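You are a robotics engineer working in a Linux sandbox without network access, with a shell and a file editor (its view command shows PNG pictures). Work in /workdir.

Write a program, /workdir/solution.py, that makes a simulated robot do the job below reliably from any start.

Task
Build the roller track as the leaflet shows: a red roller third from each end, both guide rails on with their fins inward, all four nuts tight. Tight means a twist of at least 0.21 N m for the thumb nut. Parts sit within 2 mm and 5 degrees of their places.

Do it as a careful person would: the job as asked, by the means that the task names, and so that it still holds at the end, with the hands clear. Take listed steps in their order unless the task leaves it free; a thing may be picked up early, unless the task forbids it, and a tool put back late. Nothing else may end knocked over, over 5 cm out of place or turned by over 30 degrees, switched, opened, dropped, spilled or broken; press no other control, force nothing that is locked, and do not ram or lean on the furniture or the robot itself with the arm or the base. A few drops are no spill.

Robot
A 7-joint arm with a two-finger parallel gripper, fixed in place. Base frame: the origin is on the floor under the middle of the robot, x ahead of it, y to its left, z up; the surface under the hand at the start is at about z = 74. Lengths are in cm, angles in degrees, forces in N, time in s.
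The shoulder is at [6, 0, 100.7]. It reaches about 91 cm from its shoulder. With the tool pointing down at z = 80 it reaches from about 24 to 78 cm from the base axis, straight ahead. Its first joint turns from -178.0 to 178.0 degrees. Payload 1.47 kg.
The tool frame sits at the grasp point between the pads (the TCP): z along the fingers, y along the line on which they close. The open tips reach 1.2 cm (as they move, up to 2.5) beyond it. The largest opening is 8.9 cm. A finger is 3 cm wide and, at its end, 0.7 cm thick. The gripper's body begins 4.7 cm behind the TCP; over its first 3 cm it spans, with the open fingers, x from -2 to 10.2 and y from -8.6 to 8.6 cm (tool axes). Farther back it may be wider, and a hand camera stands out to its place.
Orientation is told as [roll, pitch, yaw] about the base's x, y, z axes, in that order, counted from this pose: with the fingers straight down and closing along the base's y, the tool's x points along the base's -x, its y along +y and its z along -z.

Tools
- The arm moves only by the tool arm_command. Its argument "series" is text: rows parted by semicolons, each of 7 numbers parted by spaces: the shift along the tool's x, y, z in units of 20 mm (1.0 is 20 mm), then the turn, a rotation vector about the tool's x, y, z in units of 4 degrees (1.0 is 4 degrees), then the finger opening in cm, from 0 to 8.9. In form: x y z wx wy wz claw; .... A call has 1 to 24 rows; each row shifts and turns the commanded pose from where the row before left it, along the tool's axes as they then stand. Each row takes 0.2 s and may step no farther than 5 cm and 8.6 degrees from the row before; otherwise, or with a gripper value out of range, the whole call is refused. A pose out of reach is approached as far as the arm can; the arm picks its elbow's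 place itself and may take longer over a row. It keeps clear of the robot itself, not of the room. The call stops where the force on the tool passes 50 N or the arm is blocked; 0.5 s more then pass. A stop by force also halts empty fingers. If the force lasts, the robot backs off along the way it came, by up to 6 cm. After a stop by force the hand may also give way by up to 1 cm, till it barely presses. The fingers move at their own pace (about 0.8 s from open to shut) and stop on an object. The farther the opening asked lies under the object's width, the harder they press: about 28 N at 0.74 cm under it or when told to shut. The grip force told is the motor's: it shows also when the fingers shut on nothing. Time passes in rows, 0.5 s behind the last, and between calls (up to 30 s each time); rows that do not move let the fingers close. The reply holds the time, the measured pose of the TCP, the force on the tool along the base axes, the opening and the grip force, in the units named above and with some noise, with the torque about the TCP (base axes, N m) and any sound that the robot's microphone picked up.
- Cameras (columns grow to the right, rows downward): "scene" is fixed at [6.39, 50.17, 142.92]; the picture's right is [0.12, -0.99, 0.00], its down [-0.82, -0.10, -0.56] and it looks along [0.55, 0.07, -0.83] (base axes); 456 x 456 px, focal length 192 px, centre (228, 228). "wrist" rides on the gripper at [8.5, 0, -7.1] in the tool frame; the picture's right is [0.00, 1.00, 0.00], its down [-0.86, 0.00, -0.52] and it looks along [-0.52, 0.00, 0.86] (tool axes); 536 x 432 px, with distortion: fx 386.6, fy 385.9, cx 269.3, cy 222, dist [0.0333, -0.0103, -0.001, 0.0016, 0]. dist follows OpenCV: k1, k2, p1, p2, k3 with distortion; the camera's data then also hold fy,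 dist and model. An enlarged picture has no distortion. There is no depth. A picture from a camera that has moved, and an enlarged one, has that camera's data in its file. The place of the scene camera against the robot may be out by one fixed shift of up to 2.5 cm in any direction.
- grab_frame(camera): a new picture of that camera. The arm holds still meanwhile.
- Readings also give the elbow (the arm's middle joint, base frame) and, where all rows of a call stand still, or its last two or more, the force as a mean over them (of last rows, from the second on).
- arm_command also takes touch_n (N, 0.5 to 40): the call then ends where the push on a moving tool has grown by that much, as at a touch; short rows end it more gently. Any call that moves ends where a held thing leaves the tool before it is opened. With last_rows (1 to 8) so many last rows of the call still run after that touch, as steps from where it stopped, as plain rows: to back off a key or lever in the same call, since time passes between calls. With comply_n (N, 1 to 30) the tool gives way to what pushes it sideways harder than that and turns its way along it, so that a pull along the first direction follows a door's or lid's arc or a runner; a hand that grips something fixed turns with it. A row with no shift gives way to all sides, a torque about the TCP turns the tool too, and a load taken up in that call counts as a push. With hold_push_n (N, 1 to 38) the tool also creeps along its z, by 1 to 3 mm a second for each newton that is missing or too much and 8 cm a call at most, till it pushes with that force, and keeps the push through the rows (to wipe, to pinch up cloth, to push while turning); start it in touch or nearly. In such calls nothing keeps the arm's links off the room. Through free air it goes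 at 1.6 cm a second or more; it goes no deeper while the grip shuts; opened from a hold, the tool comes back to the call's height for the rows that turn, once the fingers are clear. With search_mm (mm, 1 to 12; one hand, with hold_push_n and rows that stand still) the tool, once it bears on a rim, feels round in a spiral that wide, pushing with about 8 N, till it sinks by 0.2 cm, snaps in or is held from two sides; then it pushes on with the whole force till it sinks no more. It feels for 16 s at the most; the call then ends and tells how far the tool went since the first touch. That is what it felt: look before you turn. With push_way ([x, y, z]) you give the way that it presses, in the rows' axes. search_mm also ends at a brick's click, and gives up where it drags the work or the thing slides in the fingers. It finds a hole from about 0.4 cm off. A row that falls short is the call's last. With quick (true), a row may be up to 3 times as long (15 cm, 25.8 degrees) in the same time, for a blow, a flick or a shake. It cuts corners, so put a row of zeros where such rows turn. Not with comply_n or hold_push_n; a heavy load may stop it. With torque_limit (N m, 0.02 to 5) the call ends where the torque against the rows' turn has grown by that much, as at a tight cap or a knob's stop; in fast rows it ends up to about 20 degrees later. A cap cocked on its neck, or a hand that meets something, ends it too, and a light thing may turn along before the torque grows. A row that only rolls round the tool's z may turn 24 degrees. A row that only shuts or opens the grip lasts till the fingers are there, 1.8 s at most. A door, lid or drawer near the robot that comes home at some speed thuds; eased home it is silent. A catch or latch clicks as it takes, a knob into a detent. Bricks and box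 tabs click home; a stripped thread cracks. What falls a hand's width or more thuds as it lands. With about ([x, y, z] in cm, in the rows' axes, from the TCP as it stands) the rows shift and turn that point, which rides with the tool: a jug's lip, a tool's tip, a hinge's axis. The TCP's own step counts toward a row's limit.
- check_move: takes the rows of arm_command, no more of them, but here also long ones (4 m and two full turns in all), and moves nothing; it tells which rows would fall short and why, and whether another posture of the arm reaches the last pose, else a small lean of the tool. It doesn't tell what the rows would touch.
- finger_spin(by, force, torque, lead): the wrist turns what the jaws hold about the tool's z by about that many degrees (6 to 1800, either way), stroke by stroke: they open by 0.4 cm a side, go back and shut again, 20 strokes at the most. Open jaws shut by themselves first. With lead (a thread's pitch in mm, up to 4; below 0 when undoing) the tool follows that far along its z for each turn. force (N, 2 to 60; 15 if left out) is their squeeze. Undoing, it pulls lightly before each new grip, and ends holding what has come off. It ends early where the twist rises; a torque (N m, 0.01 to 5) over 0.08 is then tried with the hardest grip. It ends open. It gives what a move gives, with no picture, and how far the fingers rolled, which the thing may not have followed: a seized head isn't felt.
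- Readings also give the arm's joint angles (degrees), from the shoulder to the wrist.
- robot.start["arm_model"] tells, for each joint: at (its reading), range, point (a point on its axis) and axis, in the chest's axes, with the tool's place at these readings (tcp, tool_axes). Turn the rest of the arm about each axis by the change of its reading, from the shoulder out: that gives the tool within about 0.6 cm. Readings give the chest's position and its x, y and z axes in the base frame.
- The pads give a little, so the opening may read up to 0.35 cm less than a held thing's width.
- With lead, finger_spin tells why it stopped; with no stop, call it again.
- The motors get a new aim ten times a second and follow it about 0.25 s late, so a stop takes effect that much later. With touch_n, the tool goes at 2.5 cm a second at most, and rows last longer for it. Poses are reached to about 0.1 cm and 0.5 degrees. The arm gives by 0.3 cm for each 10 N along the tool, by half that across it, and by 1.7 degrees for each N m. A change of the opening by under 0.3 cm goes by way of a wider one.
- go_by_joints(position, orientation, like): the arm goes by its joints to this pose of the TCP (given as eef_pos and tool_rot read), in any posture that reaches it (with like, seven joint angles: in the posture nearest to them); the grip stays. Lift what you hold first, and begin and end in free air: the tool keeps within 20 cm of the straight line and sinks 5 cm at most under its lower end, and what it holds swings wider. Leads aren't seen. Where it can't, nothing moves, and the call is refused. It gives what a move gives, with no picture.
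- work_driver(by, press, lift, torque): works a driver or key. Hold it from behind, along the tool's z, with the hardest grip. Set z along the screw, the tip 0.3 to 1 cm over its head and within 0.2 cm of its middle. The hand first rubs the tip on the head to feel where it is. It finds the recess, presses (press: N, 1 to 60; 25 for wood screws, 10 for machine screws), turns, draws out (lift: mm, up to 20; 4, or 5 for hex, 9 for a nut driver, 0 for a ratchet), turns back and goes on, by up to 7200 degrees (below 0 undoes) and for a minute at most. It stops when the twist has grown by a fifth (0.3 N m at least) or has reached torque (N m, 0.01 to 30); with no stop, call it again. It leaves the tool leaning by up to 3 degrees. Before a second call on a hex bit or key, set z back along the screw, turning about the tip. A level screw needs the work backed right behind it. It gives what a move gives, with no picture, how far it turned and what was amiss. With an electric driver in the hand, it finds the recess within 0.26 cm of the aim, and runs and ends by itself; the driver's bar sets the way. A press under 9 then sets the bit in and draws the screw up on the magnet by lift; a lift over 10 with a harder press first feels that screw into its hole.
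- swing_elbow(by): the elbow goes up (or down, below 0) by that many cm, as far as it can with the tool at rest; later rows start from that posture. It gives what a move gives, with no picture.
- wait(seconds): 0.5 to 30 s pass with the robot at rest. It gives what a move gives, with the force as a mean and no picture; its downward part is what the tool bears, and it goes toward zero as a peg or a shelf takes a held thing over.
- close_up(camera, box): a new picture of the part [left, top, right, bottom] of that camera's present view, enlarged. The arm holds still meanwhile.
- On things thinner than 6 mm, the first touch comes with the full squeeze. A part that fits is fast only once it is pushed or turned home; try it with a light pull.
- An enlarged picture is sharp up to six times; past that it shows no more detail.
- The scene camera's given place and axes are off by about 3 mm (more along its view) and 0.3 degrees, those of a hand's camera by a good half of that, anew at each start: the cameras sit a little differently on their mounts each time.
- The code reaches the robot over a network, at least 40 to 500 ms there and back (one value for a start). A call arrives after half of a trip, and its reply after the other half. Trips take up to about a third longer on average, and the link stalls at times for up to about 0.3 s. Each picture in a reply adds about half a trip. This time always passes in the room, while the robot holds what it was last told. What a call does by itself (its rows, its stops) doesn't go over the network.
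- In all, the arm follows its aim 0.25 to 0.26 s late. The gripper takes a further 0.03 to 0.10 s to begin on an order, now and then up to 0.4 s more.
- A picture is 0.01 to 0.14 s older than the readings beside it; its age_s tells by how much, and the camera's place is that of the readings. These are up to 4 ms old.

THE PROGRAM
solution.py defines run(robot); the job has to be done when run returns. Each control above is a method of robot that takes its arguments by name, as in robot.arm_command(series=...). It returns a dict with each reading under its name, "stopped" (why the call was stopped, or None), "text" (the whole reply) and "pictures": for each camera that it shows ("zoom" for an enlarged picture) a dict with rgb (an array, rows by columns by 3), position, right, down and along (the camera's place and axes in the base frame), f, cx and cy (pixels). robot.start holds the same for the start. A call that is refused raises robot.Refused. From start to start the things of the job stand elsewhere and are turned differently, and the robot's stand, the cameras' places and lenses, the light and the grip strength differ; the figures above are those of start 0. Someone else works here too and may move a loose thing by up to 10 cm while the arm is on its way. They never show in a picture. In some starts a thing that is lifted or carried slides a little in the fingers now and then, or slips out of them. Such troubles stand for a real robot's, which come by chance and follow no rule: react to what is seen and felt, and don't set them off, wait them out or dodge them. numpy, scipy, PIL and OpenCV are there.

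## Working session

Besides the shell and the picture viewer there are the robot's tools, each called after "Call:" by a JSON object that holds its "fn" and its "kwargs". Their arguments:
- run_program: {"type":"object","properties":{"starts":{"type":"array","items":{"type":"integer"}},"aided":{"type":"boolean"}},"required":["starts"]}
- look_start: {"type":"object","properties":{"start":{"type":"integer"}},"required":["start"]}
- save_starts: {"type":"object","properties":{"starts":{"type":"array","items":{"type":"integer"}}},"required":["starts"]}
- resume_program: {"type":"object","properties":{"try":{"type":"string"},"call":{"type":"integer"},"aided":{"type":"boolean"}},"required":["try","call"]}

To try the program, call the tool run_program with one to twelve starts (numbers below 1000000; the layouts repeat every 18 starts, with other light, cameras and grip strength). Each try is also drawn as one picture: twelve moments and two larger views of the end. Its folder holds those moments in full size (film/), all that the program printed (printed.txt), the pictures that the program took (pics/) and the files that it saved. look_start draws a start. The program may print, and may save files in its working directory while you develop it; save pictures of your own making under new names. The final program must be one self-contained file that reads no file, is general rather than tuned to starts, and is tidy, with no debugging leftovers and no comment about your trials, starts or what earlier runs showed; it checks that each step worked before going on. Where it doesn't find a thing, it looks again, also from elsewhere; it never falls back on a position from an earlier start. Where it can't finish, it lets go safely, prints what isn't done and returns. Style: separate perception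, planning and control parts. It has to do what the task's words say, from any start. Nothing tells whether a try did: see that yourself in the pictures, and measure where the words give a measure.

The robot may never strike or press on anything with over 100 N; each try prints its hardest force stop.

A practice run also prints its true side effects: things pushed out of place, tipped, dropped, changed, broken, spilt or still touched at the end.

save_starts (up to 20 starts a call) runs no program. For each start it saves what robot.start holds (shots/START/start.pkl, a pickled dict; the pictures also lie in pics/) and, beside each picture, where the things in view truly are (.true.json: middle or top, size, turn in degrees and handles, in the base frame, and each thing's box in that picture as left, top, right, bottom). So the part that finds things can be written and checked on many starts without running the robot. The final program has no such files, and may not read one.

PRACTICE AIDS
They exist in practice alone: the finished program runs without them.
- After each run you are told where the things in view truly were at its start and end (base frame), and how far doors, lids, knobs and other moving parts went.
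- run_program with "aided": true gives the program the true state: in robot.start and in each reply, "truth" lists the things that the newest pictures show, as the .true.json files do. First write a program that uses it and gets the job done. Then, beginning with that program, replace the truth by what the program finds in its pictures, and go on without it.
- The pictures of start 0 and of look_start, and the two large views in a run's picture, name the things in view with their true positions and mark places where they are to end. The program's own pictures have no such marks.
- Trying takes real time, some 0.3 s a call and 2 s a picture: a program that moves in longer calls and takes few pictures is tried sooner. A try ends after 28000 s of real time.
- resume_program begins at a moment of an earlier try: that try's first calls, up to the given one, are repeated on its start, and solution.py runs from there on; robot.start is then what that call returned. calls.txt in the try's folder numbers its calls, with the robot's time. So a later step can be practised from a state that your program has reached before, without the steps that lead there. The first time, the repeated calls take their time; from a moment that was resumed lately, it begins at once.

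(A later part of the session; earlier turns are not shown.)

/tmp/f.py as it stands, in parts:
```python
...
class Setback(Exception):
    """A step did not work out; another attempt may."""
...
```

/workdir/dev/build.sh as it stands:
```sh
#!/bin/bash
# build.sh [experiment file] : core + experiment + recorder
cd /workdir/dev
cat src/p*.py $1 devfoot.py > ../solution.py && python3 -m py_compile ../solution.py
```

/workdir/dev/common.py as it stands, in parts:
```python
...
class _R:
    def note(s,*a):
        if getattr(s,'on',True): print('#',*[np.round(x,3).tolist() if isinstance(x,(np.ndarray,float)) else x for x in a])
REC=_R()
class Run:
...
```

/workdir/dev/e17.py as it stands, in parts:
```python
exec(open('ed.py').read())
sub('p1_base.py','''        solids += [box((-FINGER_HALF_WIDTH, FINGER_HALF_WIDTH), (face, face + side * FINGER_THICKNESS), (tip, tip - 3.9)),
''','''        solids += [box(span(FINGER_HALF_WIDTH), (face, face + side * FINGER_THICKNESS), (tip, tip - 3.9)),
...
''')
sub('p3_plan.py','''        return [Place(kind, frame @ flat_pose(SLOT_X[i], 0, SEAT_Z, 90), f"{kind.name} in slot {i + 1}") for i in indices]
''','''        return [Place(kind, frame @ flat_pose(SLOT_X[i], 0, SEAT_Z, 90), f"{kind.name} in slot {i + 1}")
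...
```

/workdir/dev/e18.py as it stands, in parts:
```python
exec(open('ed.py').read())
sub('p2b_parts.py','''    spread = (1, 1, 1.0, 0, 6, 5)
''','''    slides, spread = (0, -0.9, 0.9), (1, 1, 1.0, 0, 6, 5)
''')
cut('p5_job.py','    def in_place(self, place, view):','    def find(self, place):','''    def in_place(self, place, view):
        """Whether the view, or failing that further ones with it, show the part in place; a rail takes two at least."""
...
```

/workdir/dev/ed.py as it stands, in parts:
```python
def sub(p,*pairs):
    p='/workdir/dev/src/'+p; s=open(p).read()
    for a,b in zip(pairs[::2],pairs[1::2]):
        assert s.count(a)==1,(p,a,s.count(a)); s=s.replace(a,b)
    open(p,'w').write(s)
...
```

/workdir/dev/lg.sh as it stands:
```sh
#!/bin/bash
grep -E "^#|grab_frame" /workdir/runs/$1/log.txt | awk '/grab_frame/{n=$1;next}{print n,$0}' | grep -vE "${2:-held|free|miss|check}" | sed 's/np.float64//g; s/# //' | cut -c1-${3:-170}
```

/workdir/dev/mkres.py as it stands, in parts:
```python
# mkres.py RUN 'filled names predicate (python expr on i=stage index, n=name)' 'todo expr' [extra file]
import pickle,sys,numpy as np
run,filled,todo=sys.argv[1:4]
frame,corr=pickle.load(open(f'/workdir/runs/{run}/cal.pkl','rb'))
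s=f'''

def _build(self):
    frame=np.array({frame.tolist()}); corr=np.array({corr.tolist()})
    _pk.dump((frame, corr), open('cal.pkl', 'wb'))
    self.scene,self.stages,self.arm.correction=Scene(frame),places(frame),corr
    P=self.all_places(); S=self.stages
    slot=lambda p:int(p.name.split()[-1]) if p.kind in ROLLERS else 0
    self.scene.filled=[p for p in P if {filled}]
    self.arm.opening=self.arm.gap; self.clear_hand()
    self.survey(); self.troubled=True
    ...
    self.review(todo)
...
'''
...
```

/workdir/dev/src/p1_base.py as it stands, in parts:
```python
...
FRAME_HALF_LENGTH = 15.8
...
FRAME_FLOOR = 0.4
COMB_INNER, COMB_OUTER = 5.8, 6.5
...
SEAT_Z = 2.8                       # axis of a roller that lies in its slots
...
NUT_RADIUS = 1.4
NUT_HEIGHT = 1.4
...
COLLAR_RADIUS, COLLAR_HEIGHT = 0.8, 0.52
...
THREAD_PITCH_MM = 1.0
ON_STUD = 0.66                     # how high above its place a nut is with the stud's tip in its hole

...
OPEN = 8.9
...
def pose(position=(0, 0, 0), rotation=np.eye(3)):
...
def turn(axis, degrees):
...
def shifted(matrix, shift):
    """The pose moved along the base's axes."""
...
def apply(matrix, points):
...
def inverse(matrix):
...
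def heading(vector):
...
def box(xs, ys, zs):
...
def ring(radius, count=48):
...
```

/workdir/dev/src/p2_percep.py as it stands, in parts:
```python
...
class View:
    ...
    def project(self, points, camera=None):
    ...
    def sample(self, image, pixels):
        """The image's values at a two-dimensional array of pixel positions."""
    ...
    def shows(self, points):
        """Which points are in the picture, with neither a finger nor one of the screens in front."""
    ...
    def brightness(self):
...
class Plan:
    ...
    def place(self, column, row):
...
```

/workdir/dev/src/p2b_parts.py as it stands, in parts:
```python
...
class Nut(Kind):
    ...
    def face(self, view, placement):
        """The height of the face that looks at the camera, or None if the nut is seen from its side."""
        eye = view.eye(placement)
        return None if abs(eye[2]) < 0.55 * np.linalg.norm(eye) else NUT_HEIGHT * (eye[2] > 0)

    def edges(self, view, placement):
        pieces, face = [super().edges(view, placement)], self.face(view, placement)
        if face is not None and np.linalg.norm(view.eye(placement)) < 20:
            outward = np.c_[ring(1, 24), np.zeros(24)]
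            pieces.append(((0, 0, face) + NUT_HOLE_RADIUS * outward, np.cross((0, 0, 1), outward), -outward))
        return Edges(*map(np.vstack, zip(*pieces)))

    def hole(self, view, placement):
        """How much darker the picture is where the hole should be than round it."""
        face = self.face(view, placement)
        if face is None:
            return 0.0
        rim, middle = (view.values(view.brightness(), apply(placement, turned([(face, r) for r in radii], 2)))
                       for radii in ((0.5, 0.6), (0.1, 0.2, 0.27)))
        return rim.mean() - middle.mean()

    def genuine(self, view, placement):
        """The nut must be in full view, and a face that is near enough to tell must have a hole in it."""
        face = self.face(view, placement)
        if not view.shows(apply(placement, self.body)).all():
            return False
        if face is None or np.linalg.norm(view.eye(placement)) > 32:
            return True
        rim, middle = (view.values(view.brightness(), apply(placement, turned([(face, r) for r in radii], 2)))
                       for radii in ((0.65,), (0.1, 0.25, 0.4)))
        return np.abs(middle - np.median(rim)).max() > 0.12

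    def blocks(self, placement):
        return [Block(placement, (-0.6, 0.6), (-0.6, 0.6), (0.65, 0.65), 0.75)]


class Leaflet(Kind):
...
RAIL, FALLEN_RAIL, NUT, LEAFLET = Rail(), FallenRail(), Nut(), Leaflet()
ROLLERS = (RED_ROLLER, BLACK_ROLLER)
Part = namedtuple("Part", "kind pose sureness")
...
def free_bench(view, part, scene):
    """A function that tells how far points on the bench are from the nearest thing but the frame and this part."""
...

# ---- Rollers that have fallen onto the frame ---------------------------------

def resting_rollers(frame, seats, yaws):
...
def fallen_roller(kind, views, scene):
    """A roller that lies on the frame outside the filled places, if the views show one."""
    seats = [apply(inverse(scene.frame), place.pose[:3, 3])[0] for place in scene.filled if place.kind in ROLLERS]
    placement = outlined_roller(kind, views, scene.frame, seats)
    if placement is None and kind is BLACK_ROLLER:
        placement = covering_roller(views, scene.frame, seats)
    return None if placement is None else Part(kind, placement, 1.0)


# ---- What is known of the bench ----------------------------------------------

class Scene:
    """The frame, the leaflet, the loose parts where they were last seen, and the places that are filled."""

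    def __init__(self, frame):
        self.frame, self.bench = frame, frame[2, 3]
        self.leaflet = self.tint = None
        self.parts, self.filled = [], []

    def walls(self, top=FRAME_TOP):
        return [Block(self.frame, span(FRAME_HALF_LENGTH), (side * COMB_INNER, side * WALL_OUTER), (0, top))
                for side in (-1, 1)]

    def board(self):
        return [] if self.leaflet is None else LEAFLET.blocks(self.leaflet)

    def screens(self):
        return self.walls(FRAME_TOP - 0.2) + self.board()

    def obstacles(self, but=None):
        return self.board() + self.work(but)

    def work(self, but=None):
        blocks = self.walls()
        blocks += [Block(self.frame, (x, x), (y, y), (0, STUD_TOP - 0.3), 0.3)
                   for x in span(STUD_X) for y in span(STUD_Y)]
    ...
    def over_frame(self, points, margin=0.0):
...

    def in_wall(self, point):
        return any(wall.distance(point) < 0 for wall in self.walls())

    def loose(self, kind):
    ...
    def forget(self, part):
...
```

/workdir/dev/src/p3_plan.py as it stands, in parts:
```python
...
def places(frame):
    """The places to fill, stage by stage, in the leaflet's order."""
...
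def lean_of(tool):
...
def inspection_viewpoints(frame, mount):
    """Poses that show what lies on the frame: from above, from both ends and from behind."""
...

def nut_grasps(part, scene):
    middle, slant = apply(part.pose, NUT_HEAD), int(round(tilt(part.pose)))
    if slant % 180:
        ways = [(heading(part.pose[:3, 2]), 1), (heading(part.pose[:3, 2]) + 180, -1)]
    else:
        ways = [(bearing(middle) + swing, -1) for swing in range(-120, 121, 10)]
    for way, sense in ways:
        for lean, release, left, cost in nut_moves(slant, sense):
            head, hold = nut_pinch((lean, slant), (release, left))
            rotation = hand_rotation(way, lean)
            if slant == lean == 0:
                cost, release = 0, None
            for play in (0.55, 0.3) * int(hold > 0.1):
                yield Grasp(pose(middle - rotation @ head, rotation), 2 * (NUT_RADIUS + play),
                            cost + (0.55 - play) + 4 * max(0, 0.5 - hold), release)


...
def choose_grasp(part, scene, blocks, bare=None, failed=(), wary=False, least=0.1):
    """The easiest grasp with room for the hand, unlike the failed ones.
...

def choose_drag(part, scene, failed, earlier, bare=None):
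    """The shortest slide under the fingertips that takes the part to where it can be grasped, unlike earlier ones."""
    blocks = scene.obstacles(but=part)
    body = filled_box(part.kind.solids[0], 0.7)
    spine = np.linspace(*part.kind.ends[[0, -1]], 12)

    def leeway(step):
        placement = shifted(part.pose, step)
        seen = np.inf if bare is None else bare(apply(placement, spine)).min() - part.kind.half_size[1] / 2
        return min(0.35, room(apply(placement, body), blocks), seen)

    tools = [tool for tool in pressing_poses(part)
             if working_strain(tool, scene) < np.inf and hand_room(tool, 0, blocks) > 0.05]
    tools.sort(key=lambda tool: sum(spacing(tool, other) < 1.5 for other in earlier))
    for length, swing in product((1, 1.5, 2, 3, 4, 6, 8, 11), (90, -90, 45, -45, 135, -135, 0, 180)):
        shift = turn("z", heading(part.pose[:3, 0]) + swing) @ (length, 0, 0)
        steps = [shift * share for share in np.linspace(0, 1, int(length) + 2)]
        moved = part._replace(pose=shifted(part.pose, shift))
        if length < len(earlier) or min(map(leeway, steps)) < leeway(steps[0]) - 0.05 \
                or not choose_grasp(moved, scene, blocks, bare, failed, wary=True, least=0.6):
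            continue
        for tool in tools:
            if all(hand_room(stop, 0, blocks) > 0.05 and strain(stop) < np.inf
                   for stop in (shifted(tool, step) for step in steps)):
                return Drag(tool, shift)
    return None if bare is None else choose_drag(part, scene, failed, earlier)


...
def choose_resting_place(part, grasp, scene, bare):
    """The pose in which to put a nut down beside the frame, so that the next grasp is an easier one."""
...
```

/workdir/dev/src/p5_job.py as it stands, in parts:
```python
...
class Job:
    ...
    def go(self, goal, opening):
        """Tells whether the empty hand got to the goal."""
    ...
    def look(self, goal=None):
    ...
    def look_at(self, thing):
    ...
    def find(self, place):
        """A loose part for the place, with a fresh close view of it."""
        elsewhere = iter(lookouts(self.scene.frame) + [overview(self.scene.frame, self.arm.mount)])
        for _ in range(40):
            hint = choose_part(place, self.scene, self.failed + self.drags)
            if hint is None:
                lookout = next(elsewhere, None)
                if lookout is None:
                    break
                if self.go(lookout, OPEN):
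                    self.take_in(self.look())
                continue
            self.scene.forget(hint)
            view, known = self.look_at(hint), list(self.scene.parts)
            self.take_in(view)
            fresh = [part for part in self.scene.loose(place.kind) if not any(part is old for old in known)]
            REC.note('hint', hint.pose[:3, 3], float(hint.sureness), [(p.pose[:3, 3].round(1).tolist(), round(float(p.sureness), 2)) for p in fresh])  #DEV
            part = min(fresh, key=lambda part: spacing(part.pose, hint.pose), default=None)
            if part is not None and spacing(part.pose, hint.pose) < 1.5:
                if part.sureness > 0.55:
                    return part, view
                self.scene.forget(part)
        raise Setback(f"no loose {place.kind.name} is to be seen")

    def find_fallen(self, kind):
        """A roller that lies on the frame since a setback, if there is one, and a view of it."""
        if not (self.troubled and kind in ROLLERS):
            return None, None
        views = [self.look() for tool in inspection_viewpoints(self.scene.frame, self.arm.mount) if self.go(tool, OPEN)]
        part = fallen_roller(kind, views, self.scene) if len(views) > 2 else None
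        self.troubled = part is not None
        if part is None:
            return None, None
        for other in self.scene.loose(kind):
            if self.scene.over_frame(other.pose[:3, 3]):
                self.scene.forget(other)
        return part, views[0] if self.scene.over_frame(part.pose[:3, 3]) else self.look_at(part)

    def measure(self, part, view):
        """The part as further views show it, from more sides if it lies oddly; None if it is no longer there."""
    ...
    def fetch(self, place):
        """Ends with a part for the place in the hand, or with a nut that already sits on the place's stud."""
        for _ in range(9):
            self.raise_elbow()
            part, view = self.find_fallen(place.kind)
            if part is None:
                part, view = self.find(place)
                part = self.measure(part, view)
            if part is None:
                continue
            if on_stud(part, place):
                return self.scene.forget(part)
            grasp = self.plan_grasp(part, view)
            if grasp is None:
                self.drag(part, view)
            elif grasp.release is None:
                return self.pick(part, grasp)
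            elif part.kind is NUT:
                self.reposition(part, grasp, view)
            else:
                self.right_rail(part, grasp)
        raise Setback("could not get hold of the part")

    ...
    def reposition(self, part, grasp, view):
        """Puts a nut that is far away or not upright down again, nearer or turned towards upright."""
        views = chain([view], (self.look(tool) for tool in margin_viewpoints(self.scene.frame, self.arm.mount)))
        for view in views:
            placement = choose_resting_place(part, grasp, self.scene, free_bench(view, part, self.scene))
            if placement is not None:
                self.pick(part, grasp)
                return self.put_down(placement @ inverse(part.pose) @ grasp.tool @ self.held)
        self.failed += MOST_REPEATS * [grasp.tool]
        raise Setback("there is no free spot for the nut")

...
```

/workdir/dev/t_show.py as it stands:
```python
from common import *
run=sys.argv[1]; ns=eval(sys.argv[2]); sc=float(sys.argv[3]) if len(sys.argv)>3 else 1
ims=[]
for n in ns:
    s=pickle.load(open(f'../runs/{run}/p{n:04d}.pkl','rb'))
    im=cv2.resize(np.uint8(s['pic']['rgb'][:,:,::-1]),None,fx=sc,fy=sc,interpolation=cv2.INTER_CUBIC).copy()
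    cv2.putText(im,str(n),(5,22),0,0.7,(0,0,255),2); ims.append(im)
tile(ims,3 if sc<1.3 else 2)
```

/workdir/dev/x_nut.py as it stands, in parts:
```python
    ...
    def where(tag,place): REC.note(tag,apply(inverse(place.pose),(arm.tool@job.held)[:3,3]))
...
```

```bash
cd /workdir/dev; cat ed.py; cat > e19.py <<'EOF'
exec(open('ed.py').read())
sub('p1_base.py', '''ON_STUD = 0.66 ''', '''ON_ROLLERS = 3.3                   # underside of a nut that has fallen onto two seated rollers
ON_STUD = 0.66 ''')
sub('p2b_parts.py', '''# ---- Rollers that have fallen onto the frame ---------------------------------
''', '''# ---- Parts that have fallen onto the frame -----------------------------------
''',
'''    return None if placement is None else Part(kind, placement, 1.0)

''', '''    return None if placement is None else Part(kind, placement, 1.0)


def disc_scores(view, rims, holes):
    """How much the picture is like a nut's face round these points: dark and even, with a rim and a hole."""
    image = cv2.GaussianBlur(view.brightness(), (0, 0), 0.7)

    def circles(middles, radius):
        points = middles[:, None] + np.c_[ring(radius, 16), np.zeros(16)]
        return np.where(view.shows(points), view.sample(image, view.project(points)), np.nan)

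    face = circles(rims, NUT_RADIUS - 0.3)
    level = np.median(face, axis=1, keepdims=True)
    rim, uneven = (np.tanh(np.abs(np.nan_to_num(values - level)) / 0.15).mean(axis=1)
                   for values in (circles(rims, NUT_RADIUS + 0.25), face))
    hole = np.tanh((np.median(circles(holes, 0.55), axis=1) - circles(holes, 0.15).mean(axis=1)) / 0.2)
    dark = level[:, 0] < np.log(0.6 * view.light + 12)
    return np.nan_to_num(dark * (rim - 1.5 * uneven + 0.6 * hole)).clip(0)


def fallen_nut(views, scene):
    """A nut that lies flat between the frame's walls, if the views show one; they do not tell which way up."""
    spots = apply(scene.frame, box(np.arange(-80, 81) * 0.2, np.arange(-22, 23) * 0.2, (FRAME_FLOOR, ON_ROLLERS)))
    scores = np.max([np.mean([disc_scores(view, spots + (0, 0, rim), spots + (0, 0, NUT_HEIGHT)) for view in views], 0)
                     for rim in (NUT_HEIGHT, NUT_HEIGHT - COLLAR_HEIGHT)], axis=0)
    REC.note('disc', apply(inverse(scene.frame), spots[scores.argmax()]), scores.max())  #DEV
    return Part(NUT, pose(spots[scores.argmax()]), 1.0) if scores.max() > 0.42 else None

''',
'''    def in_wall(self, point):
''', '''    def between_walls(self, point):
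        return self.over_frame(point, 0.5) and abs(apply(inverse(self.frame), point)[1]) < COMB_INNER

    def in_wall(self, point):
''')
sub('p3_plan.py', '''def nut_grasps(part, scene):
    middle''', '''def nut_grasps(part, scene):
    """Only a nut that is plainly upright goes straight to its stud; one from inside the frame goes on the bench first."""
    middle''',
'''                cost, release = 0, None
''', '''                cost, release = 0, 0 if scene.between_walls(middle) else None
''')
sub('p5_job.py', '''        """A loose part for the place, with a fresh close view of it."""
''', '''        """A loose part for the place with a fresh close view of it, or None."""
''',
'''        raise Setback(f"no loose {place.kind.name} is to be seen")

    def find_fallen(self, kind):
        """A roller that lies on the frame since a setback, if there is one, and a view of it."""
        if not (self.troubled and kind in ROLLERS):
            return None, None
        views = [self.look() for tool in inspection_viewpoints(self.scene.frame, self.arm.mount) if self.go(tool, OPEN)]
        part = fallen_roller(kind, views, self.scene) if len(views) > 2 else None
        self.troubled = part is not None
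        if part is None:
            return None, None
        for other in self.scene.loose(kind):
            if self.scene.over_frame(other.pose[:3, 3]):
                self.scene.forget(other)
        return part, views[0] if self.scene.over_frame(part.pose[:3, 3]) else self.look_at(part)
''', '''        return None

    def find_fallen(self, kind):
        """A roller or a nut that lies on the frame with a view of it, or None."""
        views = [self.look() for tool in inspection_viewpoints(self.scene.frame, self.arm.mount) if self.go(tool, OPEN)]
        if len(views) < 3:
            return None
        part = fallen_nut(views, self.scene) if kind is NUT else fallen_roller(kind, views, self.scene)
        self.troubled = part is not None
        if part is None:
            return None
        for other in self.scene.loose(kind):
            if self.scene.over_frame(other.pose[:3, 3]):
                self.scene.forget(other)
        return part, views[0] if self.scene.over_frame(part.pose[:3, 3]) else self.look_at(part)

    def sight(self, place):
        """The next part for the place, or None if it has just been moved, and a view of it.

        A roller that lies on the frame is in the way and comes first; a nut there is hard to see and comes last.
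        """
        kind = place.kind
        found = self.find_fallen(kind) if kind in ROLLERS and self.troubled else None
        if found is not None:
            return found
        found = self.find(place)
        if found is not None:
            return self.measure(*found), found[1]
        found = self.find_fallen(kind) if kind is NUT else None
        if found is None:
            raise Setback(f"no loose {kind.name} is to be seen")
        return found
''',
'''            part, view = self.find_fallen(place.kind)
            if part is None:
                part, view = self.find(place)
                part = self.measure(part, view)
''', '''            part, view = self.sight(place)
''',
'''        """Puts a nut that is far away or not upright down again, nearer or turned towards upright."""''',
'''        """Puts a nut that lies badly down again: in the open, nearer, or turned towards upright."""''')
EOF
python3 e19.py; awk 'length>120 && !/#DEV/ {print FILENAME": "FNR": "length}' src/*.py
cat > t41.py <<'EOF'
from common import *
R=Run('034_start138'); sc=R.scene
P=[p for s in places(R.frame) for p in s]; sc.filled=[p for p in P if p.kind is not NUT or 'near' in p.name]
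print(apply(inverse(R.frame),(48.8,23.7,78.0)))
for ns in ([24,127,129,255],[74,127,201,260]):
    t=time.time(); part=fallen_nut([R.view(n) for n in ns],sc); print(time.time()-t)
    g=choose_grasp(part,sc,sc.obstacles(but=part)); print('grasp',None if g is None else (apply(inverse(R.frame),g.tool[:3,3]).round(2),heading(g.tool[:3,0])-heading(R.frame[:3,0]),lean_of(g.tool),g[1:]))
    if g is None:
        t=time.time(); d=choose_drag(part,sc,[],[]); print('drag',None if d is None else (apply(inverse(R.frame),d.tool[:3,3]).round(2),heading(d.tool[:3,0])-heading(R.frame[:3,0]),R.frame[:3,:3].T@d.shift),time.time()-t)
        if d is not None:
            part=part._replace(pose=shifted(part.pose,d.shift)); g=choose_grasp(part,sc,sc.obstacles(but=part)); print('grasp',None if g is None else (apply(inverse(R.frame),g.tool[:3,3]).round(2),heading(g.tool[:3,0])-heading(R.frame[:3,0]),lean_of(g.tool),g[1:]))
    if g is not None:
        v=R.view(127); p=choose_resting_place(part,g,sc,free_bench(v,part,sc)); print('rest',None if p is None else apply(inverse(R.frame),p[:3,3]))
EOF
python3 t41.py
```

```text
def sub(p,*pairs):
    p='/workdir/dev/src/'+p; s=open(p).read()
    for a,b in zip(pairs[::2],pairs[1::2]):
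        assert s.count(a)==1,(p,a,s.count(a)); s=s.replace(a,b)
    open(p,'w').write(s)
def cut(p,start,end,new):
    p='/workdir/dev/src/'+p; s=open(p).read()
    assert s.count(start)==1,(start,s.count(start)); i=s.index(start); j=s.index(end,i+1) if end else len(s)
    open(p,'w').write(s[:i]+new+s[j:])
src/p3_plan.py: 350: 122
[ 7.79021162 -3.48848128  3.99480233]
# disc [-14.0, -4.0, 0.4] 0.7532097
2.6157455444335938
grasp None
drag (array([-14. ,  -4. ,   4.3]), np.float64(89.93185537329038), array([-2.82506114,  2.83178911,  0.        ])) 35.85356783866882
grasp (array([-16.83,  -1.17,   3.15]), np.float64(102.63072440616668), np.float64(0.0), (3.9, np.float64(1.150714285714261), None))
rest None
# disc [7.8, -3.6, 3.3] 1.039994
2.4733123779296875
grasp (array([ 7.8 , -3.6 ,  6.05]), np.float64(93.85951649771059), np.float64(0.0), (3.9, np.float64(1.2804730944411666), 0))
rest [ 9.  13.5  0. ]
```

```bash
cd /workdir/dev; cat > e20.py <<'EOF'
exec(open('ed.py').read())
sub('p3_plan.py', '''    """Only a nut that is plainly upright goes straight to its stud; one from inside the frame goes on the bench first."""
''', '''    """Only an upright nut goes straight to its stud, and one from inside the frame goes onto the bench first."""
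''',
'''def choose_drag(part, scene, failed, earlier, bare=None):
''', '''def drag_shifts(part, scene):
    """Slides to try, and the room that they must give the fingers; a nut on the frame's floor has one way out."""
    spot = apply(inverse(scene.frame), part.pose[:3, 3])
    if part.kind is NUT and scene.between_walls(part.pose[:3, 3]) and spot[2] < SEAT_Z:
        return [scene.frame[:3, :3] @ (np.sign(spot[0]) * (FRAME_HALF_LENGTH - 0.9) - spot[0], -spot[1], 0)], 0.2
    return [turn("z", heading(part.pose[:3, 0]) + swing) @ (length, 0, 0) for length, swing
            in product((1, 1.5, 2, 3, 4, 6, 8, 11), (90, -90, 45, -45, 135, -135, 0, 180))], 0.6


def choose_drag(part, scene, failed, earlier, bare=None):
''',
'''    for length, swing in product((1, 1.5, 2, 3, 4, 6, 8, 11), (90, -90, 45, -45, 135, -135, 0, 180)):
        shift = turn("z", heading(part.pose[:3, 0]) + swing) @ (length, 0, 0)
        steps''', '''    shifts, least = drag_shifts(part, scene)
    for shift in shifts:
        length = round(np.linalg.norm(shift), 1)
        steps''',
'''wary=True, least=0.6):''', '''wary=True, least=least):''')
sub('p2b_parts.py', '''    return Part(NUT, pose(spots[scores.argmax()]), 1.0) if scores.max() > 0.42 else None
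''', '''    return Part(NUT, pose(spots[scores.argmax()], scene.frame[:3, :3]), 1.0) if scores.max() > 0.42 else None
''')
EOF
python3 e20.py; awk 'length>120 && !/#DEV/ {print FILENAME": "FNR": "length}' src/*.py; python3 t41.py
cat > x_nd2.py <<'EOF'
ATTEMPTS=3
EOF
grep -n "^ *10[0-9] \|^ *11[0-2] " /workdir/runs/034_start138/calls.txt | cut -c1-100; wc -l /workdir/runs/034_start138/calls.txt;  tail -3 /workdir/runs/034_start138/calls.txt | cut -c1-150; grep -n grab /workdir/runs/034_start138/calls.txt | head -30 | cut -c1-100
```

```text
[ 7.79021162 -3.48848128  3.99480233]
# disc [-14.0, -4.0, 0.4] 0.7532097
2.6145997047424316
grasp None
drag (array([-14. ,  -4. ,   4.3]), np.float64(0.0), array([-0.9,  4. ,  0. ])) 0.15866899490356445
grasp (array([-14.9 ,   0.  ,   3.15]), np.float64(170.2473349653136), np.float64(0.0), (3.9, np.float64(1.45318342151673), 0))
rest [-21.  12.   0.]
# disc [7.8, -3.6, 3.3] 1.039994
2.535184860229492
grasp (array([ 7.8 , -3.6 ,  6.05]), np.float64(93.85951649771059), np.float64(0.0), (3.9, np.float64(1.2804730944411666), 0))
rest [ 9.  13.5  0. ]
100:100 233.1 s arm_command
101:101 235.9 s arm_command
102:102 237.0 s arm_command
103:103 238.9 s arm_command
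104:104 240.1 s arm_command
105:105 244.7 s arm_command
106:106 244.8 s grab_frame
107:107 246.7 s arm_command
108:108 247.8 s arm_command
109:109 248.9 s arm_command
110:110 251.9 s arm_command
111:111 253.0 s arm_command
112:112 254.4 s arm_command
523 /workdir/runs/034_start138/calls.txt
521 1386.4 s arm_command
522 1387.3 s arm_command
523 1387.5 s grab_frame
3:3 4.0 s grab_frame
6:6 7.6 s grab_frame
8:8 11.1 s grab_frame
10:10 15.1 s grab_frame
12:12 18.8 s grab_frame
14:14 21.7 s grab_frame
16:16 25.7 s grab_frame
18:18 36.1 s grab_frame
20:20 39.2 s grab_frame
22:22 43.7 s grab_frame
24:24 78.0 s grab_frame
26:26 86.8 s grab_frame
33:33 100.4 s grab_frame
40:40 111.0 s grab_frame
42:42 114.2 s grab_frame
44:44 125.0 s grab_frame
50:50 136.8 s grab_frame
59:59 149.0 s grab_frame
61:61 151.7 s grab_frame
63:63 154.9 s grab_frame
65:65 161.2 s grab_frame
72:72 175.7 s grab_frame
79:79 186.4 s grab_frame
81:81 189.6 s grab_frame
83:83 197.8 s grab_frame
89:89 211.0 s grab_frame
95:95 220.7 s grab_frame
97:97 224.0 s grab_frame
99:99 230.6 s grab_frame
106:106 244.8 s grab_frame
```

```bash
cd /workdir/dev; sed -n 363p /workdir/runs/034_start138/calls.txt; python3 mkres.py 034_start138 'p.kind is not NUT or "near" in p.name' 'p.kind is NUT and "far" in p.name' x_nd2.py; ./build.sh x_res.py
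```

```text
363 1005.6 s grab_frame
```

Call:
{"fn": "resume_program", "kwargs": {"try": "034_start138", "call": 363}}

```text
start 138: the program ran to its end; ended at 750 s after 1 calls; force stops 0; side effects: none; picture: runs/035_start138/film.png
truly, at the start (base frame, cm): roller middle [18.2, 50.7, 75.6], turned -34.0 degrees; roller middle [20.9, 48.8, 75.6], turned -34.0 degrees; brake roller middle [29.1, 43.2, 75.6], turned -34.0 degrees; roller middle [23.7, 46.9, 75.6], turned -34.0 degrees; roller middle [26.4, 45.1, 75.6], turned -34.0 degrees; roller middle [61.3, 14.0, 75.6], turned -54.0 degrees; roller middle [63.2, 11.4, 75.6], turned -54.0 degrees; brake roller middle [59.4, 16.7, 75.6], turned -54.0 degrees; roller middle [65.2, 8.7, 75.6], turned -54.0 degrees; roller middle [67.1, 6.0, 75.6], turned -54.0 degrees; guide rail middle [53.4, 38.8, 75.1], turned -42.0 degrees; guide rail middle [53.2, 50.4, 75.1], turned 134.0 degrees; thumb nut middle [37.1, 56.7, 74.7], turned -91.0 degrees; thumb nut middle [32.0, 65.3, 74.7], turned -123.0 degrees; thumb nut middle [72.5, 19.4, 74.7], turned 96.0 degrees; thumb nut middle [65.3, -6.0, 74.7], turned -2.0 degrees
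truly, at the end (base frame, cm): roller middle [37.5, 40.0, 76.8], turned -45.0 degrees; roller middle [39.4, 38.2, 76.8], turned -45.0 degrees; brake roller middle [41.2, 36.3, 76.8], turned -45.0 degrees; roller middle [43.0, 34.4, 76.8], turned -45.0 degrees; roller middle [44.9, 32.6, 76.8], turned -45.0 degrees; roller middle [46.8, 30.8, 76.8], turned -45.0 degrees; roller middle [48.5, 28.9, 76.8], turned -45.0 degrees; brake roller middle [50.3, 27.1, 76.8], turned -45.0 degrees; roller middle [54.2, 23.5, 76.8], turned -45.0 degrees; roller middle [52.2, 25.3, 76.8], turned -45.0 degrees; guide rail middle [50.8, 36.7, 78.8], turned -45.0 degrees; guide rail middle [40.8, 26.7, 78.8], turned 135.0 degrees; thumb nut middle [30.0, 62.2, 74.7], turned 90.0 degrees; thumb nut middle [72.5, 19.4, 74.7], turned 96.0 degrees; thumb nut middle [65.3, -6.0, 74.7], turned -2.0 degrees; roller rest middle [23.4, 47.1, 74.9], turned -34.0 degrees
Stopped: the hand did not get where it was sent
Not done: far left nut, far right nut.
```

```bash
cd /workdir/runs/035_start138; ls; ls pics | tail -3; cat log.txt | cut -c1-400; wc -l calls.txt; tail -5 calls.txt; sed -n 255,275p calls.txt; echo; sed -n 255,275p ../034_start138/calls.txt; cat printed.txt
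```

```text
cal.pkl
calls.txt
film
film.png
log.txt
pics
printed.txt
solution.py
410_wrist.json
410_wrist.png
1 arm_co 20  t 750.3 [27.61, 63.33, 84.76] [-0.8, -1.7, 96.1] F [-0.3, -0.6, -0.2] T [0.02, -0.01, -0.01] g 8.88 0.1 J [34, 85, 98, 67, -90, 97, -176]  {'out of reach, approached as far as the arm can': 'row 2 (row 2: joint 7 at its end (1 is at the shoulder); short by 2.9 cm and 8.0 degrees)'}
364 calls.txt
360 745.7 s arm_command
361 747.3 s arm_command
362 748.9 s arm_command
363 749.1 s grab_frame
364 750.3 s arm_command
255 541.6 s arm_command
256 541.7 s grab_frame
257 544.2 s arm_command
258 544.3 s grab_frame
259 546.7 s arm_command
260 546.9 s grab_frame
261 549.8 s arm_command
262 550.0 s grab_frame
263 554.3 s arm_command
264 554.5 s grab_frame
265 564.7 s arm_command
266 564.9 s grab_frame
267 568.0 s arm_command
268 568.2 s grab_frame
269 570.7 s arm_command
270 573.9 s arm_command
271 575.0 s arm_command
272 576.0 s arm_command
273 577.9 s arm_command
274 579.1 s arm_command
275 583.5 s arm_command

255 541.6 s arm_command
256 541.7 s grab_frame
257 544.2 s arm_command
258 544.3 s grab_frame
259 546.7 s arm_command
260 546.9 s grab_frame
261 549.8 s arm_command
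262 550.0 s grab_frame
263 554.3 s arm_command
264 554.5 s grab_frame
265 564.7 s arm_command
266 564.9 s grab_frame
267 568.0 s arm_command
268 568.2 s grab_frame
269 570.7 s arm_command
270 573.9 s arm_command
271 575.0 s arm_command
272 576.0 s arm_command
273 577.9 s arm_command
274 579.1 s arm_command
275 583.5 s arm_command
Stopped: the hand did not get where it was sent
Not done: far left nut, far right nut.
```

View /workdir/runs/035_start138/film.png

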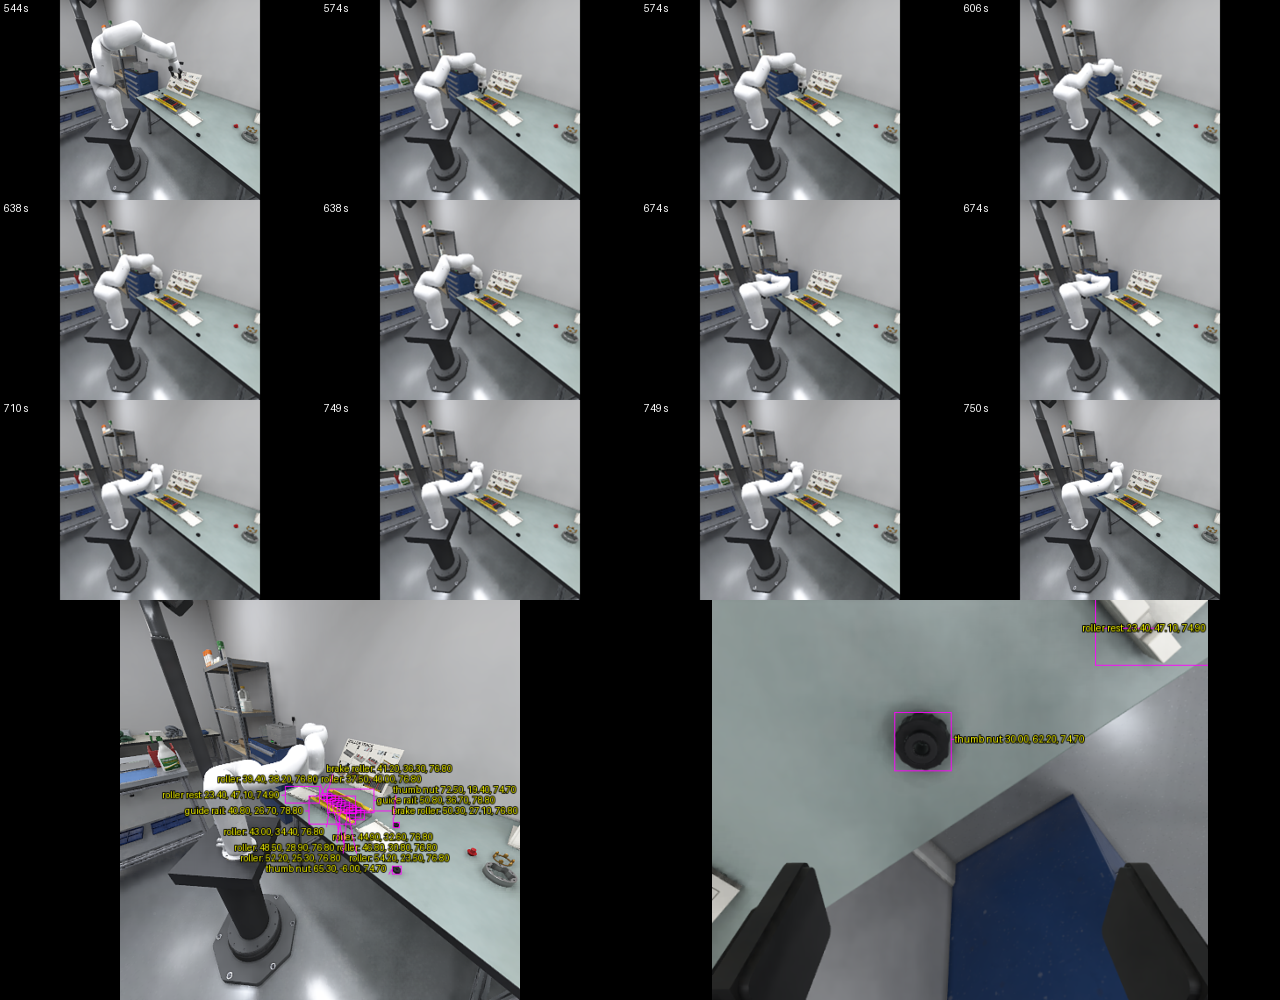

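```bash
cd /workdir/dev; diff <(sed -n 1,363p ../runs/034_start138/calls.txt) <(sed -n 1,363p ../runs/035_start138/calls.txt) | head -8; sed -i 's/ATTEMPTS=3/ATTEMPTS=4/' x_nd.py; python3 mkres.py 033_start138 'p.kind is not NUT' 'p.kind is NUT' x_nd.py; ./build.sh x_res.py
```

```text
295,363c295,363
< 295 619.0 s arm_command
< 296 619.2 s grab_frame
< 297 620.7 s arm_command
< 298 621.7 s arm_command
< 299 622.8 s arm_command
< 300 623.9 s arm_command
< 301 626.2 s arm_command
```

Call:
{"fn": "resume_program", "kwargs": {"try": "033_start138", "call": 258}}

```text
start 138: the program ran to its end; ended at 1837 s after 421 calls; force stops 0; side effects: none; picture: runs/036_start138/film.png
truly, at the start (base frame, cm): roller middle [18.2, 50.7, 75.6], turned -34.0 degrees; roller middle [20.9, 48.8, 75.6], turned -34.0 degrees; brake roller middle [29.1, 43.2, 75.6], turned -34.0 degrees; roller middle [23.7, 46.9, 75.6], turned -34.0 degrees; roller middle [26.4, 45.1, 75.6], turned -34.0 degrees; roller middle [61.3, 14.0, 75.6], turned -54.0 degrees; roller middle [63.2, 11.4, 75.6], turned -54.0 degrees; brake roller middle [59.4, 16.7, 75.6], turned -54.0 degrees; roller middle [65.2, 8.7, 75.6], turned -54.0 degrees; roller middle [67.1, 6.0, 75.6], turned -54.0 degrees; guide rail middle [53.4, 38.8, 75.1], turned -42.0 degrees; guide rail middle [53.2, 50.4, 75.1], turned 134.0 degrees; thumb nut middle [37.1, 56.7, 74.7], turned -91.0 degrees; thumb nut middle [32.0, 65.3, 74.7], turned -123.0 degrees; thumb nut middle [72.5, 19.4, 74.7], turned 96.0 degrees; thumb nut middle [65.3, -6.0, 74.7], turned -2.0 degrees
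truly, at the end (base frame, cm): roller middle [37.5, 40.0, 76.8], turned -45.0 degrees; roller middle [39.4, 38.2, 76.8], turned -45.0 degrees; brake roller middle [41.2, 36.3, 76.8], turned -45.0 degrees; roller middle [43.0, 34.4, 76.8], turned -45.0 degrees; roller middle [44.9, 32.6, 76.8], turned -45.0 degrees; roller middle [46.8, 30.8, 76.8], turned -45.0 degrees; roller middle [48.5, 28.9, 76.8], turned -45.0 degrees; brake roller middle [50.3, 27.1, 76.8], turned -45.0 degrees; roller middle [54.1, 23.4, 76.8], turned -45.0 degrees; roller middle [52.3, 25.2, 76.8], turned -45.0 degrees; guide rail middle [50.8, 36.7, 78.8], turned -45.0 degrees; guide rail middle [40.8, 26.7, 78.7], turned 135.0 degrees; thumb nut middle [53.4, 28.5, 77.6], turned 179.0 degrees; thumb nut middle [50.9, 16.3, 78.8], turned -4.0 degrees; roller rest middle [63.2, 11.4, 74.9], turned -54.0 degrees; leaflet middle [63.4, 66.5, 87.3], turned -44.0 degrees
near left nut: the part slipped out of the fingers
near right nut: the part slipped out of the fingers
far left nut: the part slipped out of the fingers
far right nut: the part slipped out of the fingers
far right nut: the part slipped out of the fingers
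far right nut: the fingers did not close on the part
far right nut: no loose nut is to be seen
GAVE UP gave up on the far right nut
Not done: far right nut.
```

```bash
cd /workdir/dev; ./lg.sh 036_start138 'xxxx' 200 | head -120
```

```text
6 leaflet [56.752, 59.765, 74.005] [('nut', [37.1, 56.8, 74.0], 1.0), ('nut', [31.9, 65.4, 74.0], 1.0), ('nut', [72.4, 19.5, 74.0], 1.0), ('nut', [65.2, -5.9, 74.0], 1.0)]
6 ===== near left nut 0
8 hint [37.061, 56.759, 74.005] 1.0 [([37.1, 56.7, 74.0], 1.0), ([31.9, 65.3, 74.0], 1.0)]
10 refit [37.078, 56.71, 74.014] nut [(0, (0.01), (0.97), (1.23)), (180, (0.44), (0.88), (1.04))]
10 grasp [37.076, 56.707, 76.755] tw 0.0 lean 0.0 3.9 0.0 None
10 DROP [-14.024, -3.581, 6.48]
10 SETBACK the part slipped out of the fingers
10 ===== near left nut 1
25 hint [27.547, 42.443, 74.005] 1.0 [([27.6, 42.3, 74.0], 1.0)]
27 refit [27.649, 42.358, 76.301] nut [(180, (0.9), (0.95), (1.0)), (0, (0.46), (0.89), (0.93))]
32 refit [27.656, 42.387, 76.364] nut [(180, (0.96), (0.95), (1.03)), (0, (0.51), (0.92), (1.02)), (177, (0.89), (0.95), (0.99)), (1, (0.49), (0.92), (0.99))]
34 grasp [26.336, 42.551, 77.673] tw -71.519 lean 60.0 3.9 25.766 -20
48 hint [40.368, 54.977, 75.523] 1.0 [([31.9, 65.3, 74.0], 1.0), ([38.7, 54.7, 75.4], 1.0)]
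50 hint [38.697, 54.693, 75.374] 1.0 [([31.9, 65.3, 74.0], 1.0), ([38.7, 54.7, 75.4], 0.99)]
52 refit [39.473, 54.687, 74.346] nut [(0, (0.34), (0.76), (0.8)), (180, (0.89), (0.75), (0.77))]
57 refit [38.771, 54.712, 75.428] nut [(90, (0.06), (0.97), (1.02)), (92, (0.05), (0.82), (0.86)), (84, (0.05), (0.77), (0.83)), (103, (0.03), (0.73), (0.77))]
57 grasp [41.11, 54.626, 77.027] tw -59.473 lean 20.0 3.9 9.593 60
71 hint [42.273, 54.034, 74.139] 0.986 [([42.0, 54.1, 74.0], 1.0)]
73 refit [42.044, 54.157, 74.025] nut [(0, (0.02), (0.95), (1.09)), (180, (0.48), (0.89), (0.98))]
73 grasp [42.039, 54.15, 76.755] tw 0.0 lean 0.0 3.9 0.0 None
81 held nut [0.044, -0.035, 2.794] was [0.093, -0.0, 2.794] sup 1.0
81 miss [[0.048, -0.029, 1.28]]
81 height 0.64 [0.055, -0.036, 0.64]
81 caught True 0.6 [-0.045, 0.119, 0.6]
81 nut top -0.035 True
101 check near left nut 1 sup 0.872 off [0.036, 0.043, 0.093] True
101 ===== near right nut 0
103 hint [72.359, 19.45, 74.005] 1.0 [([72.4, 19.4, 74.0], 1.0)]
105 refit [72.427, 19.388, 74.043] nut [(0, (0.04), (0.97), (1.17)), (180, (0.48), (0.92), (1.04))]
105 grasp [72.412, 19.384, 76.755] tw 0.0 lean 0.0 3.9 0.0 None
105 DROP [10.777, -3.614, 6.5]
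105 SETBACK the part slipped out of the fingers
105 ===== near right nut 1
120 hint [65.175, -5.941, 74.005] 1.0 [([65.2, -6.0, 74.0], 1.0)]
122 refit [65.228, -6.01, 74.06] nut [(0, (0.05), (1.0), (1.19)), (180, (0.49), (0.93), (1.04))]
122 grasp [65.209, -6.008, 76.755] tw 0.0 lean 0.0 3.9 0.0 None
129 held nut [0.005, -0.02, 2.795] was [0.061, 0.0, 2.795] sup 0.99
129 miss [[0.032, 0.044, 1.36]]
129 height 0.63 [-0.032, -0.048, 0.63]
129 caught True 0.61 [0.005, 0.139, 0.61]
129 nut top -0.005 True
149 check near right nut 1 sup 0.9 off [0.059, 0.037, 0.133] True
149 ===== far left nut 0
151 hint [31.886, 65.329, 74.005] 1.0 [([31.9, 65.3, 74.0], 1.0)]
153 refit [31.911, 65.332, 74.03] nut [(0, (0.03), (0.98), (1.23)), (180, (0.45), (0.88), (1.03))]
153 grasp [31.907, 65.322, 76.755] tw 0.0 lean 0.0 3.9 0.0 None
153 DROP [-13.052, 4.399, 6.26]
153 SETBACK the part slipped out of the fingers
153 ===== far left nut 1
167 hint [40.214, 44.278, 74.005] 1.0 [([34.9, 50.6, 74.0], 1.0)]
169 hint [34.882, 50.613, 74.005] 1.0 [([34.9, 50.6, 74.0], 1.0)]
171 refit [34.876, 50.584, 73.96] nut [(0, (-0.04), (0.95), (1.09)), (180, (0.36), (0.93), (1.02))]
171 grasp [34.886, 50.597, 76.755] tw -10.0 lean 0.0 3.9 0.006 None
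179 held nut [-0.21, -0.052, 2.815] was [-0.155, -0.0, 2.815] sup 0.941
179 miss [[-0.012, -0.042, 1.34]]
179 height 0.83 [-0.026, 0.015, 0.83]
179 caught True 0.619 [-0.005, 0.105, 0.619]
179 nut top -0.025 True
197 check far left nut 1 sup 0.891 off [0.046, 0.037, 0.075] True
197 ===== far right nut 0
227 disc [10.2, -3.0, 3.3] 0.4897875
227 grasp [50.851, 22.344, 80.055] tw 20.0 lean 0.0 3.9 1.481 0
240 hint [61.595, 34.835, 73.98] 1.0 [([61.6, 34.7, 74.0], 1.0)]
242 refit [61.568, 34.65, 75.515] nut [(180, (0.11), (0.99), (1.16)), (0, (-0.35), (0.94), (0.99))]
247 refit [61.559, 34.635, 75.456] nut [(180, (0.05), (0.95), (1.14)), (174, (-0.09), (0.93), (1.08)), (0, (-0.42), (0.9), (0.92)), (1, (-0.43), (0.9), (0.88))]
247 grasp [61.55, 34.633, 76.665] tw 0.0 lean 0.0 3.9 33.88 0
260 hint [64.172, 37.379, 75.39] 1.0 [([64.3, 37.4, 74.0], 1.0)]
262 refit [64.218, 37.323, 75.463] nut [(180, (0.06), (0.99), (1.16)), (0, (-0.4), (0.94), (0.96))]
267 refit [64.241, 37.329, 75.483] nut [(180, (0.08), (0.96), (1.15)), (176, (-0.01), (0.96), (1.12)), (0, (-0.4), (0.9), (0.91)), (0, (-0.4), (0.9), (0.88))]
267 grasp [63.325, 38.3, 76.714] tw -81.089 lean 60.0 3.9 25.856 -20
267 SETBACK the part slipped out of the fingers
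267 ===== far right nut 1
280 hint [64.345, 37.31, 74.005] 1.0 [([64.4, 37.5, 74.0], 1.0)]
282 refit [64.37, 37.44, 75.559] nut [(180, (0.15), (0.99), (1.15)), (0, (-0.32), (0.94), (0.98))]
287 refit [64.363, 37.416, 75.489] nut [(180, (0.08), (0.95), (1.15)), (176, (-0.01), (0.95), (1.11)), (0, (-0.39), (0.9), (0.92)), (2, (-0.41), (0.91), (0.89))]
287 grasp [63.447, 38.386, 76.714] tw -81.086 lean 60.0 3.9 25.856 -20
302 hint [61.247, 37.5, 75.449] 1.0 [([61.3, 37.2, 75.4], 0.97)]
304 refit [60.564, 37.791, 74.441] nut [(0, (0.44), (0.71), (0.74)), (180, (0.84), (0.73), (0.72))]
310 refit [61.253, 37.238, 75.437] nut [(89, (0.08), (0.99), (1.04)), (90, (0.05), (0.89), (0.92)), (91, (0.08), (0.84), (0.9)), (91, (0.02), (0.74), (0.78))]
310 grasp [59.722, 38.501, 76.986] tw 104.535 lean 10.0 3.9 10.55 60
326 hint [63.892, 37.563, 74.298] 0.972 [([63.6, 37.6, 74.0], 0.93)]
328 refit [63.658, 37.647, 74.041] nut [(0, (0.04), (0.95), (1.09)), (180, (0.46), (0.97), (1.07))]
328 grasp [63.646, 37.64, 76.755] tw 0.0 lean 0.0 3.9 0.0 None
328 DROP [5.009, 3.084, 6.23]
328 SETBACK the part slipped out of the fingers
328 ===== far right nut 2
372 disc [8.0, 2.8, 3.3] 1.0109442
372 grasp [53.39, 28.004, 80.055] tw 10.0 lean 0.0 3.9 1.568 0
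372 SETBACK the fingers did not close on the part
372 ===== far right nut 3
410 disc [10.4, -4.2, 3.3] 0.2879343
410 SETBACK no loose nut is to be seen
412 check near left nut 1 sup 0.5 off [0.019, 0.041, 0.014] True
414 check near left nut 2 sup 1.0 off [0.036, 0.023, 0.088] True
414 check near right nut 1 sup 0.95 off [0.011, 0.003, 0.001] True
414 check far left nut 1 sup 1.0 off [0.049, 0.079, 0.046] True
414 check far right nut 1 sup 0.146 off [0.406, 0.29, 0.083] False
416 check far right nut 2 sup 0.182 off [0.228, 0.131, 0.023] False
421 check far right nut 4 sup 0.124 off [0.083, 0.362, 0.073] False
```

```bash
cd /workdir/dev; grep -n -A12 "disc \[8.0" ../runs/036_start138/log.txt | cut -c1-260; grep -A8 "disc \[10.2" ../runs/036_start138/log.txt | cut -c1-260;  python3 t_show.py 036_start138 '[221,223,225,366,368,370,404,406,408]' 1.0
```

```text
459:# disc [8.0, 2.8, 3.3] 1.0109442
460-# grasp [53.39, 28.004, 80.055] tw 10.0 lean 0.0 3.9 1.568 0
461-373 arm_co 14  t 1730.3 [53.33, 27.95, 86.02] [0.2, 0.1, -139.7] F [-0.1, -0.4, -0.1] T [-0.02, -0.04, 0.01] g 3.87 0.2 J [40, 22, -10, 107, 5, 52, -13]  {'mean force': [0.33, -0.22, 0.03]}
462-374 arm_co 3 {'touch_n': 10} t 1732.8 [53.32, 28.0, 81.99] [0.2, 0.0, -139.7] F [0.0, 0.1, 0.7] T [0.01, -0.03, 0.02] g 3.87 0.1 J [39, 26, -10, 108, 5, 46, -13]  
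463-375 arm_co 5 {'touch_n': 4} t 1734.5 [53.31, 28.01, 80.08] [0.2, 0.0, -139.7] F [-0.2, 0.6, 0.0] T [-0.01, 0.0, 0.06] g 3.87 0.1 J [39, 28, -9, 109, 6, 44, -14]  
464-376 arm_co 1  t 1735.9 [53.35, 28.08, 80.25] [0.3, 0.2, -139.7] F [0.2, 0.6, 3.5] T [0.02, -0.06, 0.02] g 1.42 23.6 J [39, 28, -9, 109, 6, 44, -14]  {'mean force': [0.62, -0.41, 2.17]}
465-# SETBACK the fingers did not close on the part
466-377 arm_co 1  t 1737.0 [53.35, 28.07, 80.03] [0.3, 0.2, -139.7] F [0.7, 0.1, 0.3] T [-0.02, -0.01, 0.01] g 1.97 0.4 J [39, 28, -9, 109, 6, 43, -14]  {'mean force': [0.1, -0.1, 1.16]}
467-378 arm_co 4  t 1738.4 [53.29, 27.99, 86.08] [0.3, 0.2, -139.7] F [0.0, 0.8, -1.1] T [0.02, -0.03, -0.03] g 1.97 0.2 J [39, 22, -10, 107, 4, 51, -12]  
468-# ===== far right nut 3
469-379 arm_co 8  t 1741.3 [59.84, 25.94, 93.03] [-0.1, 22.1, -154.4] F [0.4, 0.2, -0.5] T [0.01, 0.01, -0.02] g 8.88 0.0 J [38, 13, -13, 115, 6, 30, -4]  {'mean force': [0.26, -0.1, 0.32]}
470-380 grab_frame {'camera': 'wrist'} 
471-381 arm_co 11  t 1745.5 [42.58, 29.19, 112.65] [0.2, 38.3, -141.2] F [0.0, 0.4, 0.3] T [0.01, 0.0, -0.02] g 8.88 0.1 J [45, -29, -6, 134, -6, 36, 4]  {'mean force': [-0.36, 0.08, 0.21]}
# disc [10.2, -3.0, 3.3] 0.4897875
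# grasp [50.851, 22.344, 80.055] tw 20.0 lean 0.0 3.9 1.481 0
228 arm_co 15  t 1407.0 [51.06, 22.39, 86.03] [-0.1, 0.1, -133.5] F [0.4, -0.4, -0.5] T [-0.02, -0.01, 0.03] g 3.91 0.1 J [27, 14, 0, 118, 0, 48, -20]  {'mean force': [-0.28, 0.26, -0.13]}
229 arm_co 3 {'touch_n': 10} t 1409.4 [51.01, 22.37, 81.97] [-0.1, 0.1, -133.5] F [1.0, 0.3, 0.2] T [0.04, 0.01, 0.0] g 3.91 0.0 J [27, 18, 0, 120, 0, 42, -20]  
230 arm_co 2  t 1410.5 [50.9, 22.36, 82.02] [-0.1, 0.1, -133.5] F [0.3, 0.0, 0.7] T [-0.01, -0.02, -0.01] g 3.91 0.0 J [27, 18, 0, 120, 0, 42, -20]  
231 arm_co 5 {'touch_n': 4} t 1412.2 [50.89, 22.31, 80.01] [-0.1, 0.1, -133.5] F [0.3, -0.3, -0.5] T [-0.01, 0.01, 0.0] g 3.91 0.2 J [26, 20, 0, 121, 0, 39, -20]  
232 arm_co 1  t 1413.4 [50.64, 22.64, 80.08] [-0.4, 0.0, -133.3] F [-3.8, 2.1, 1.6] T [0.1, 0.11, -0.02] g 2.59 23.6 J [26, 20, 0, 121, 1, 39, -20]  {'mean force': [-3.26, 2.34, 1.12]}
233 arm_co 17  t 1417.6 [61.77, 35.06, 80.0] [-0.1, 0.2, -148.0] F [0.4, -0.5, -0.2] T [0.0, 0.03, -0.01] g 2.59 23.8 J [32, 48, -1, 75, 1, 57, 0]  {'mean force': [0.2, 0.45, -0.41]}
234 arm_co 3 {'touch_n': 10} t 1419.3 [61.79, 35.09, 78.0] [-0.1, 0.2, -148.0] F [0.4, 0.0, -0.6] T [0.04, -0.03, 0.0] g 2.59 23.9 J [32, 49, 0, 75, 1, 55, 0]  
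```

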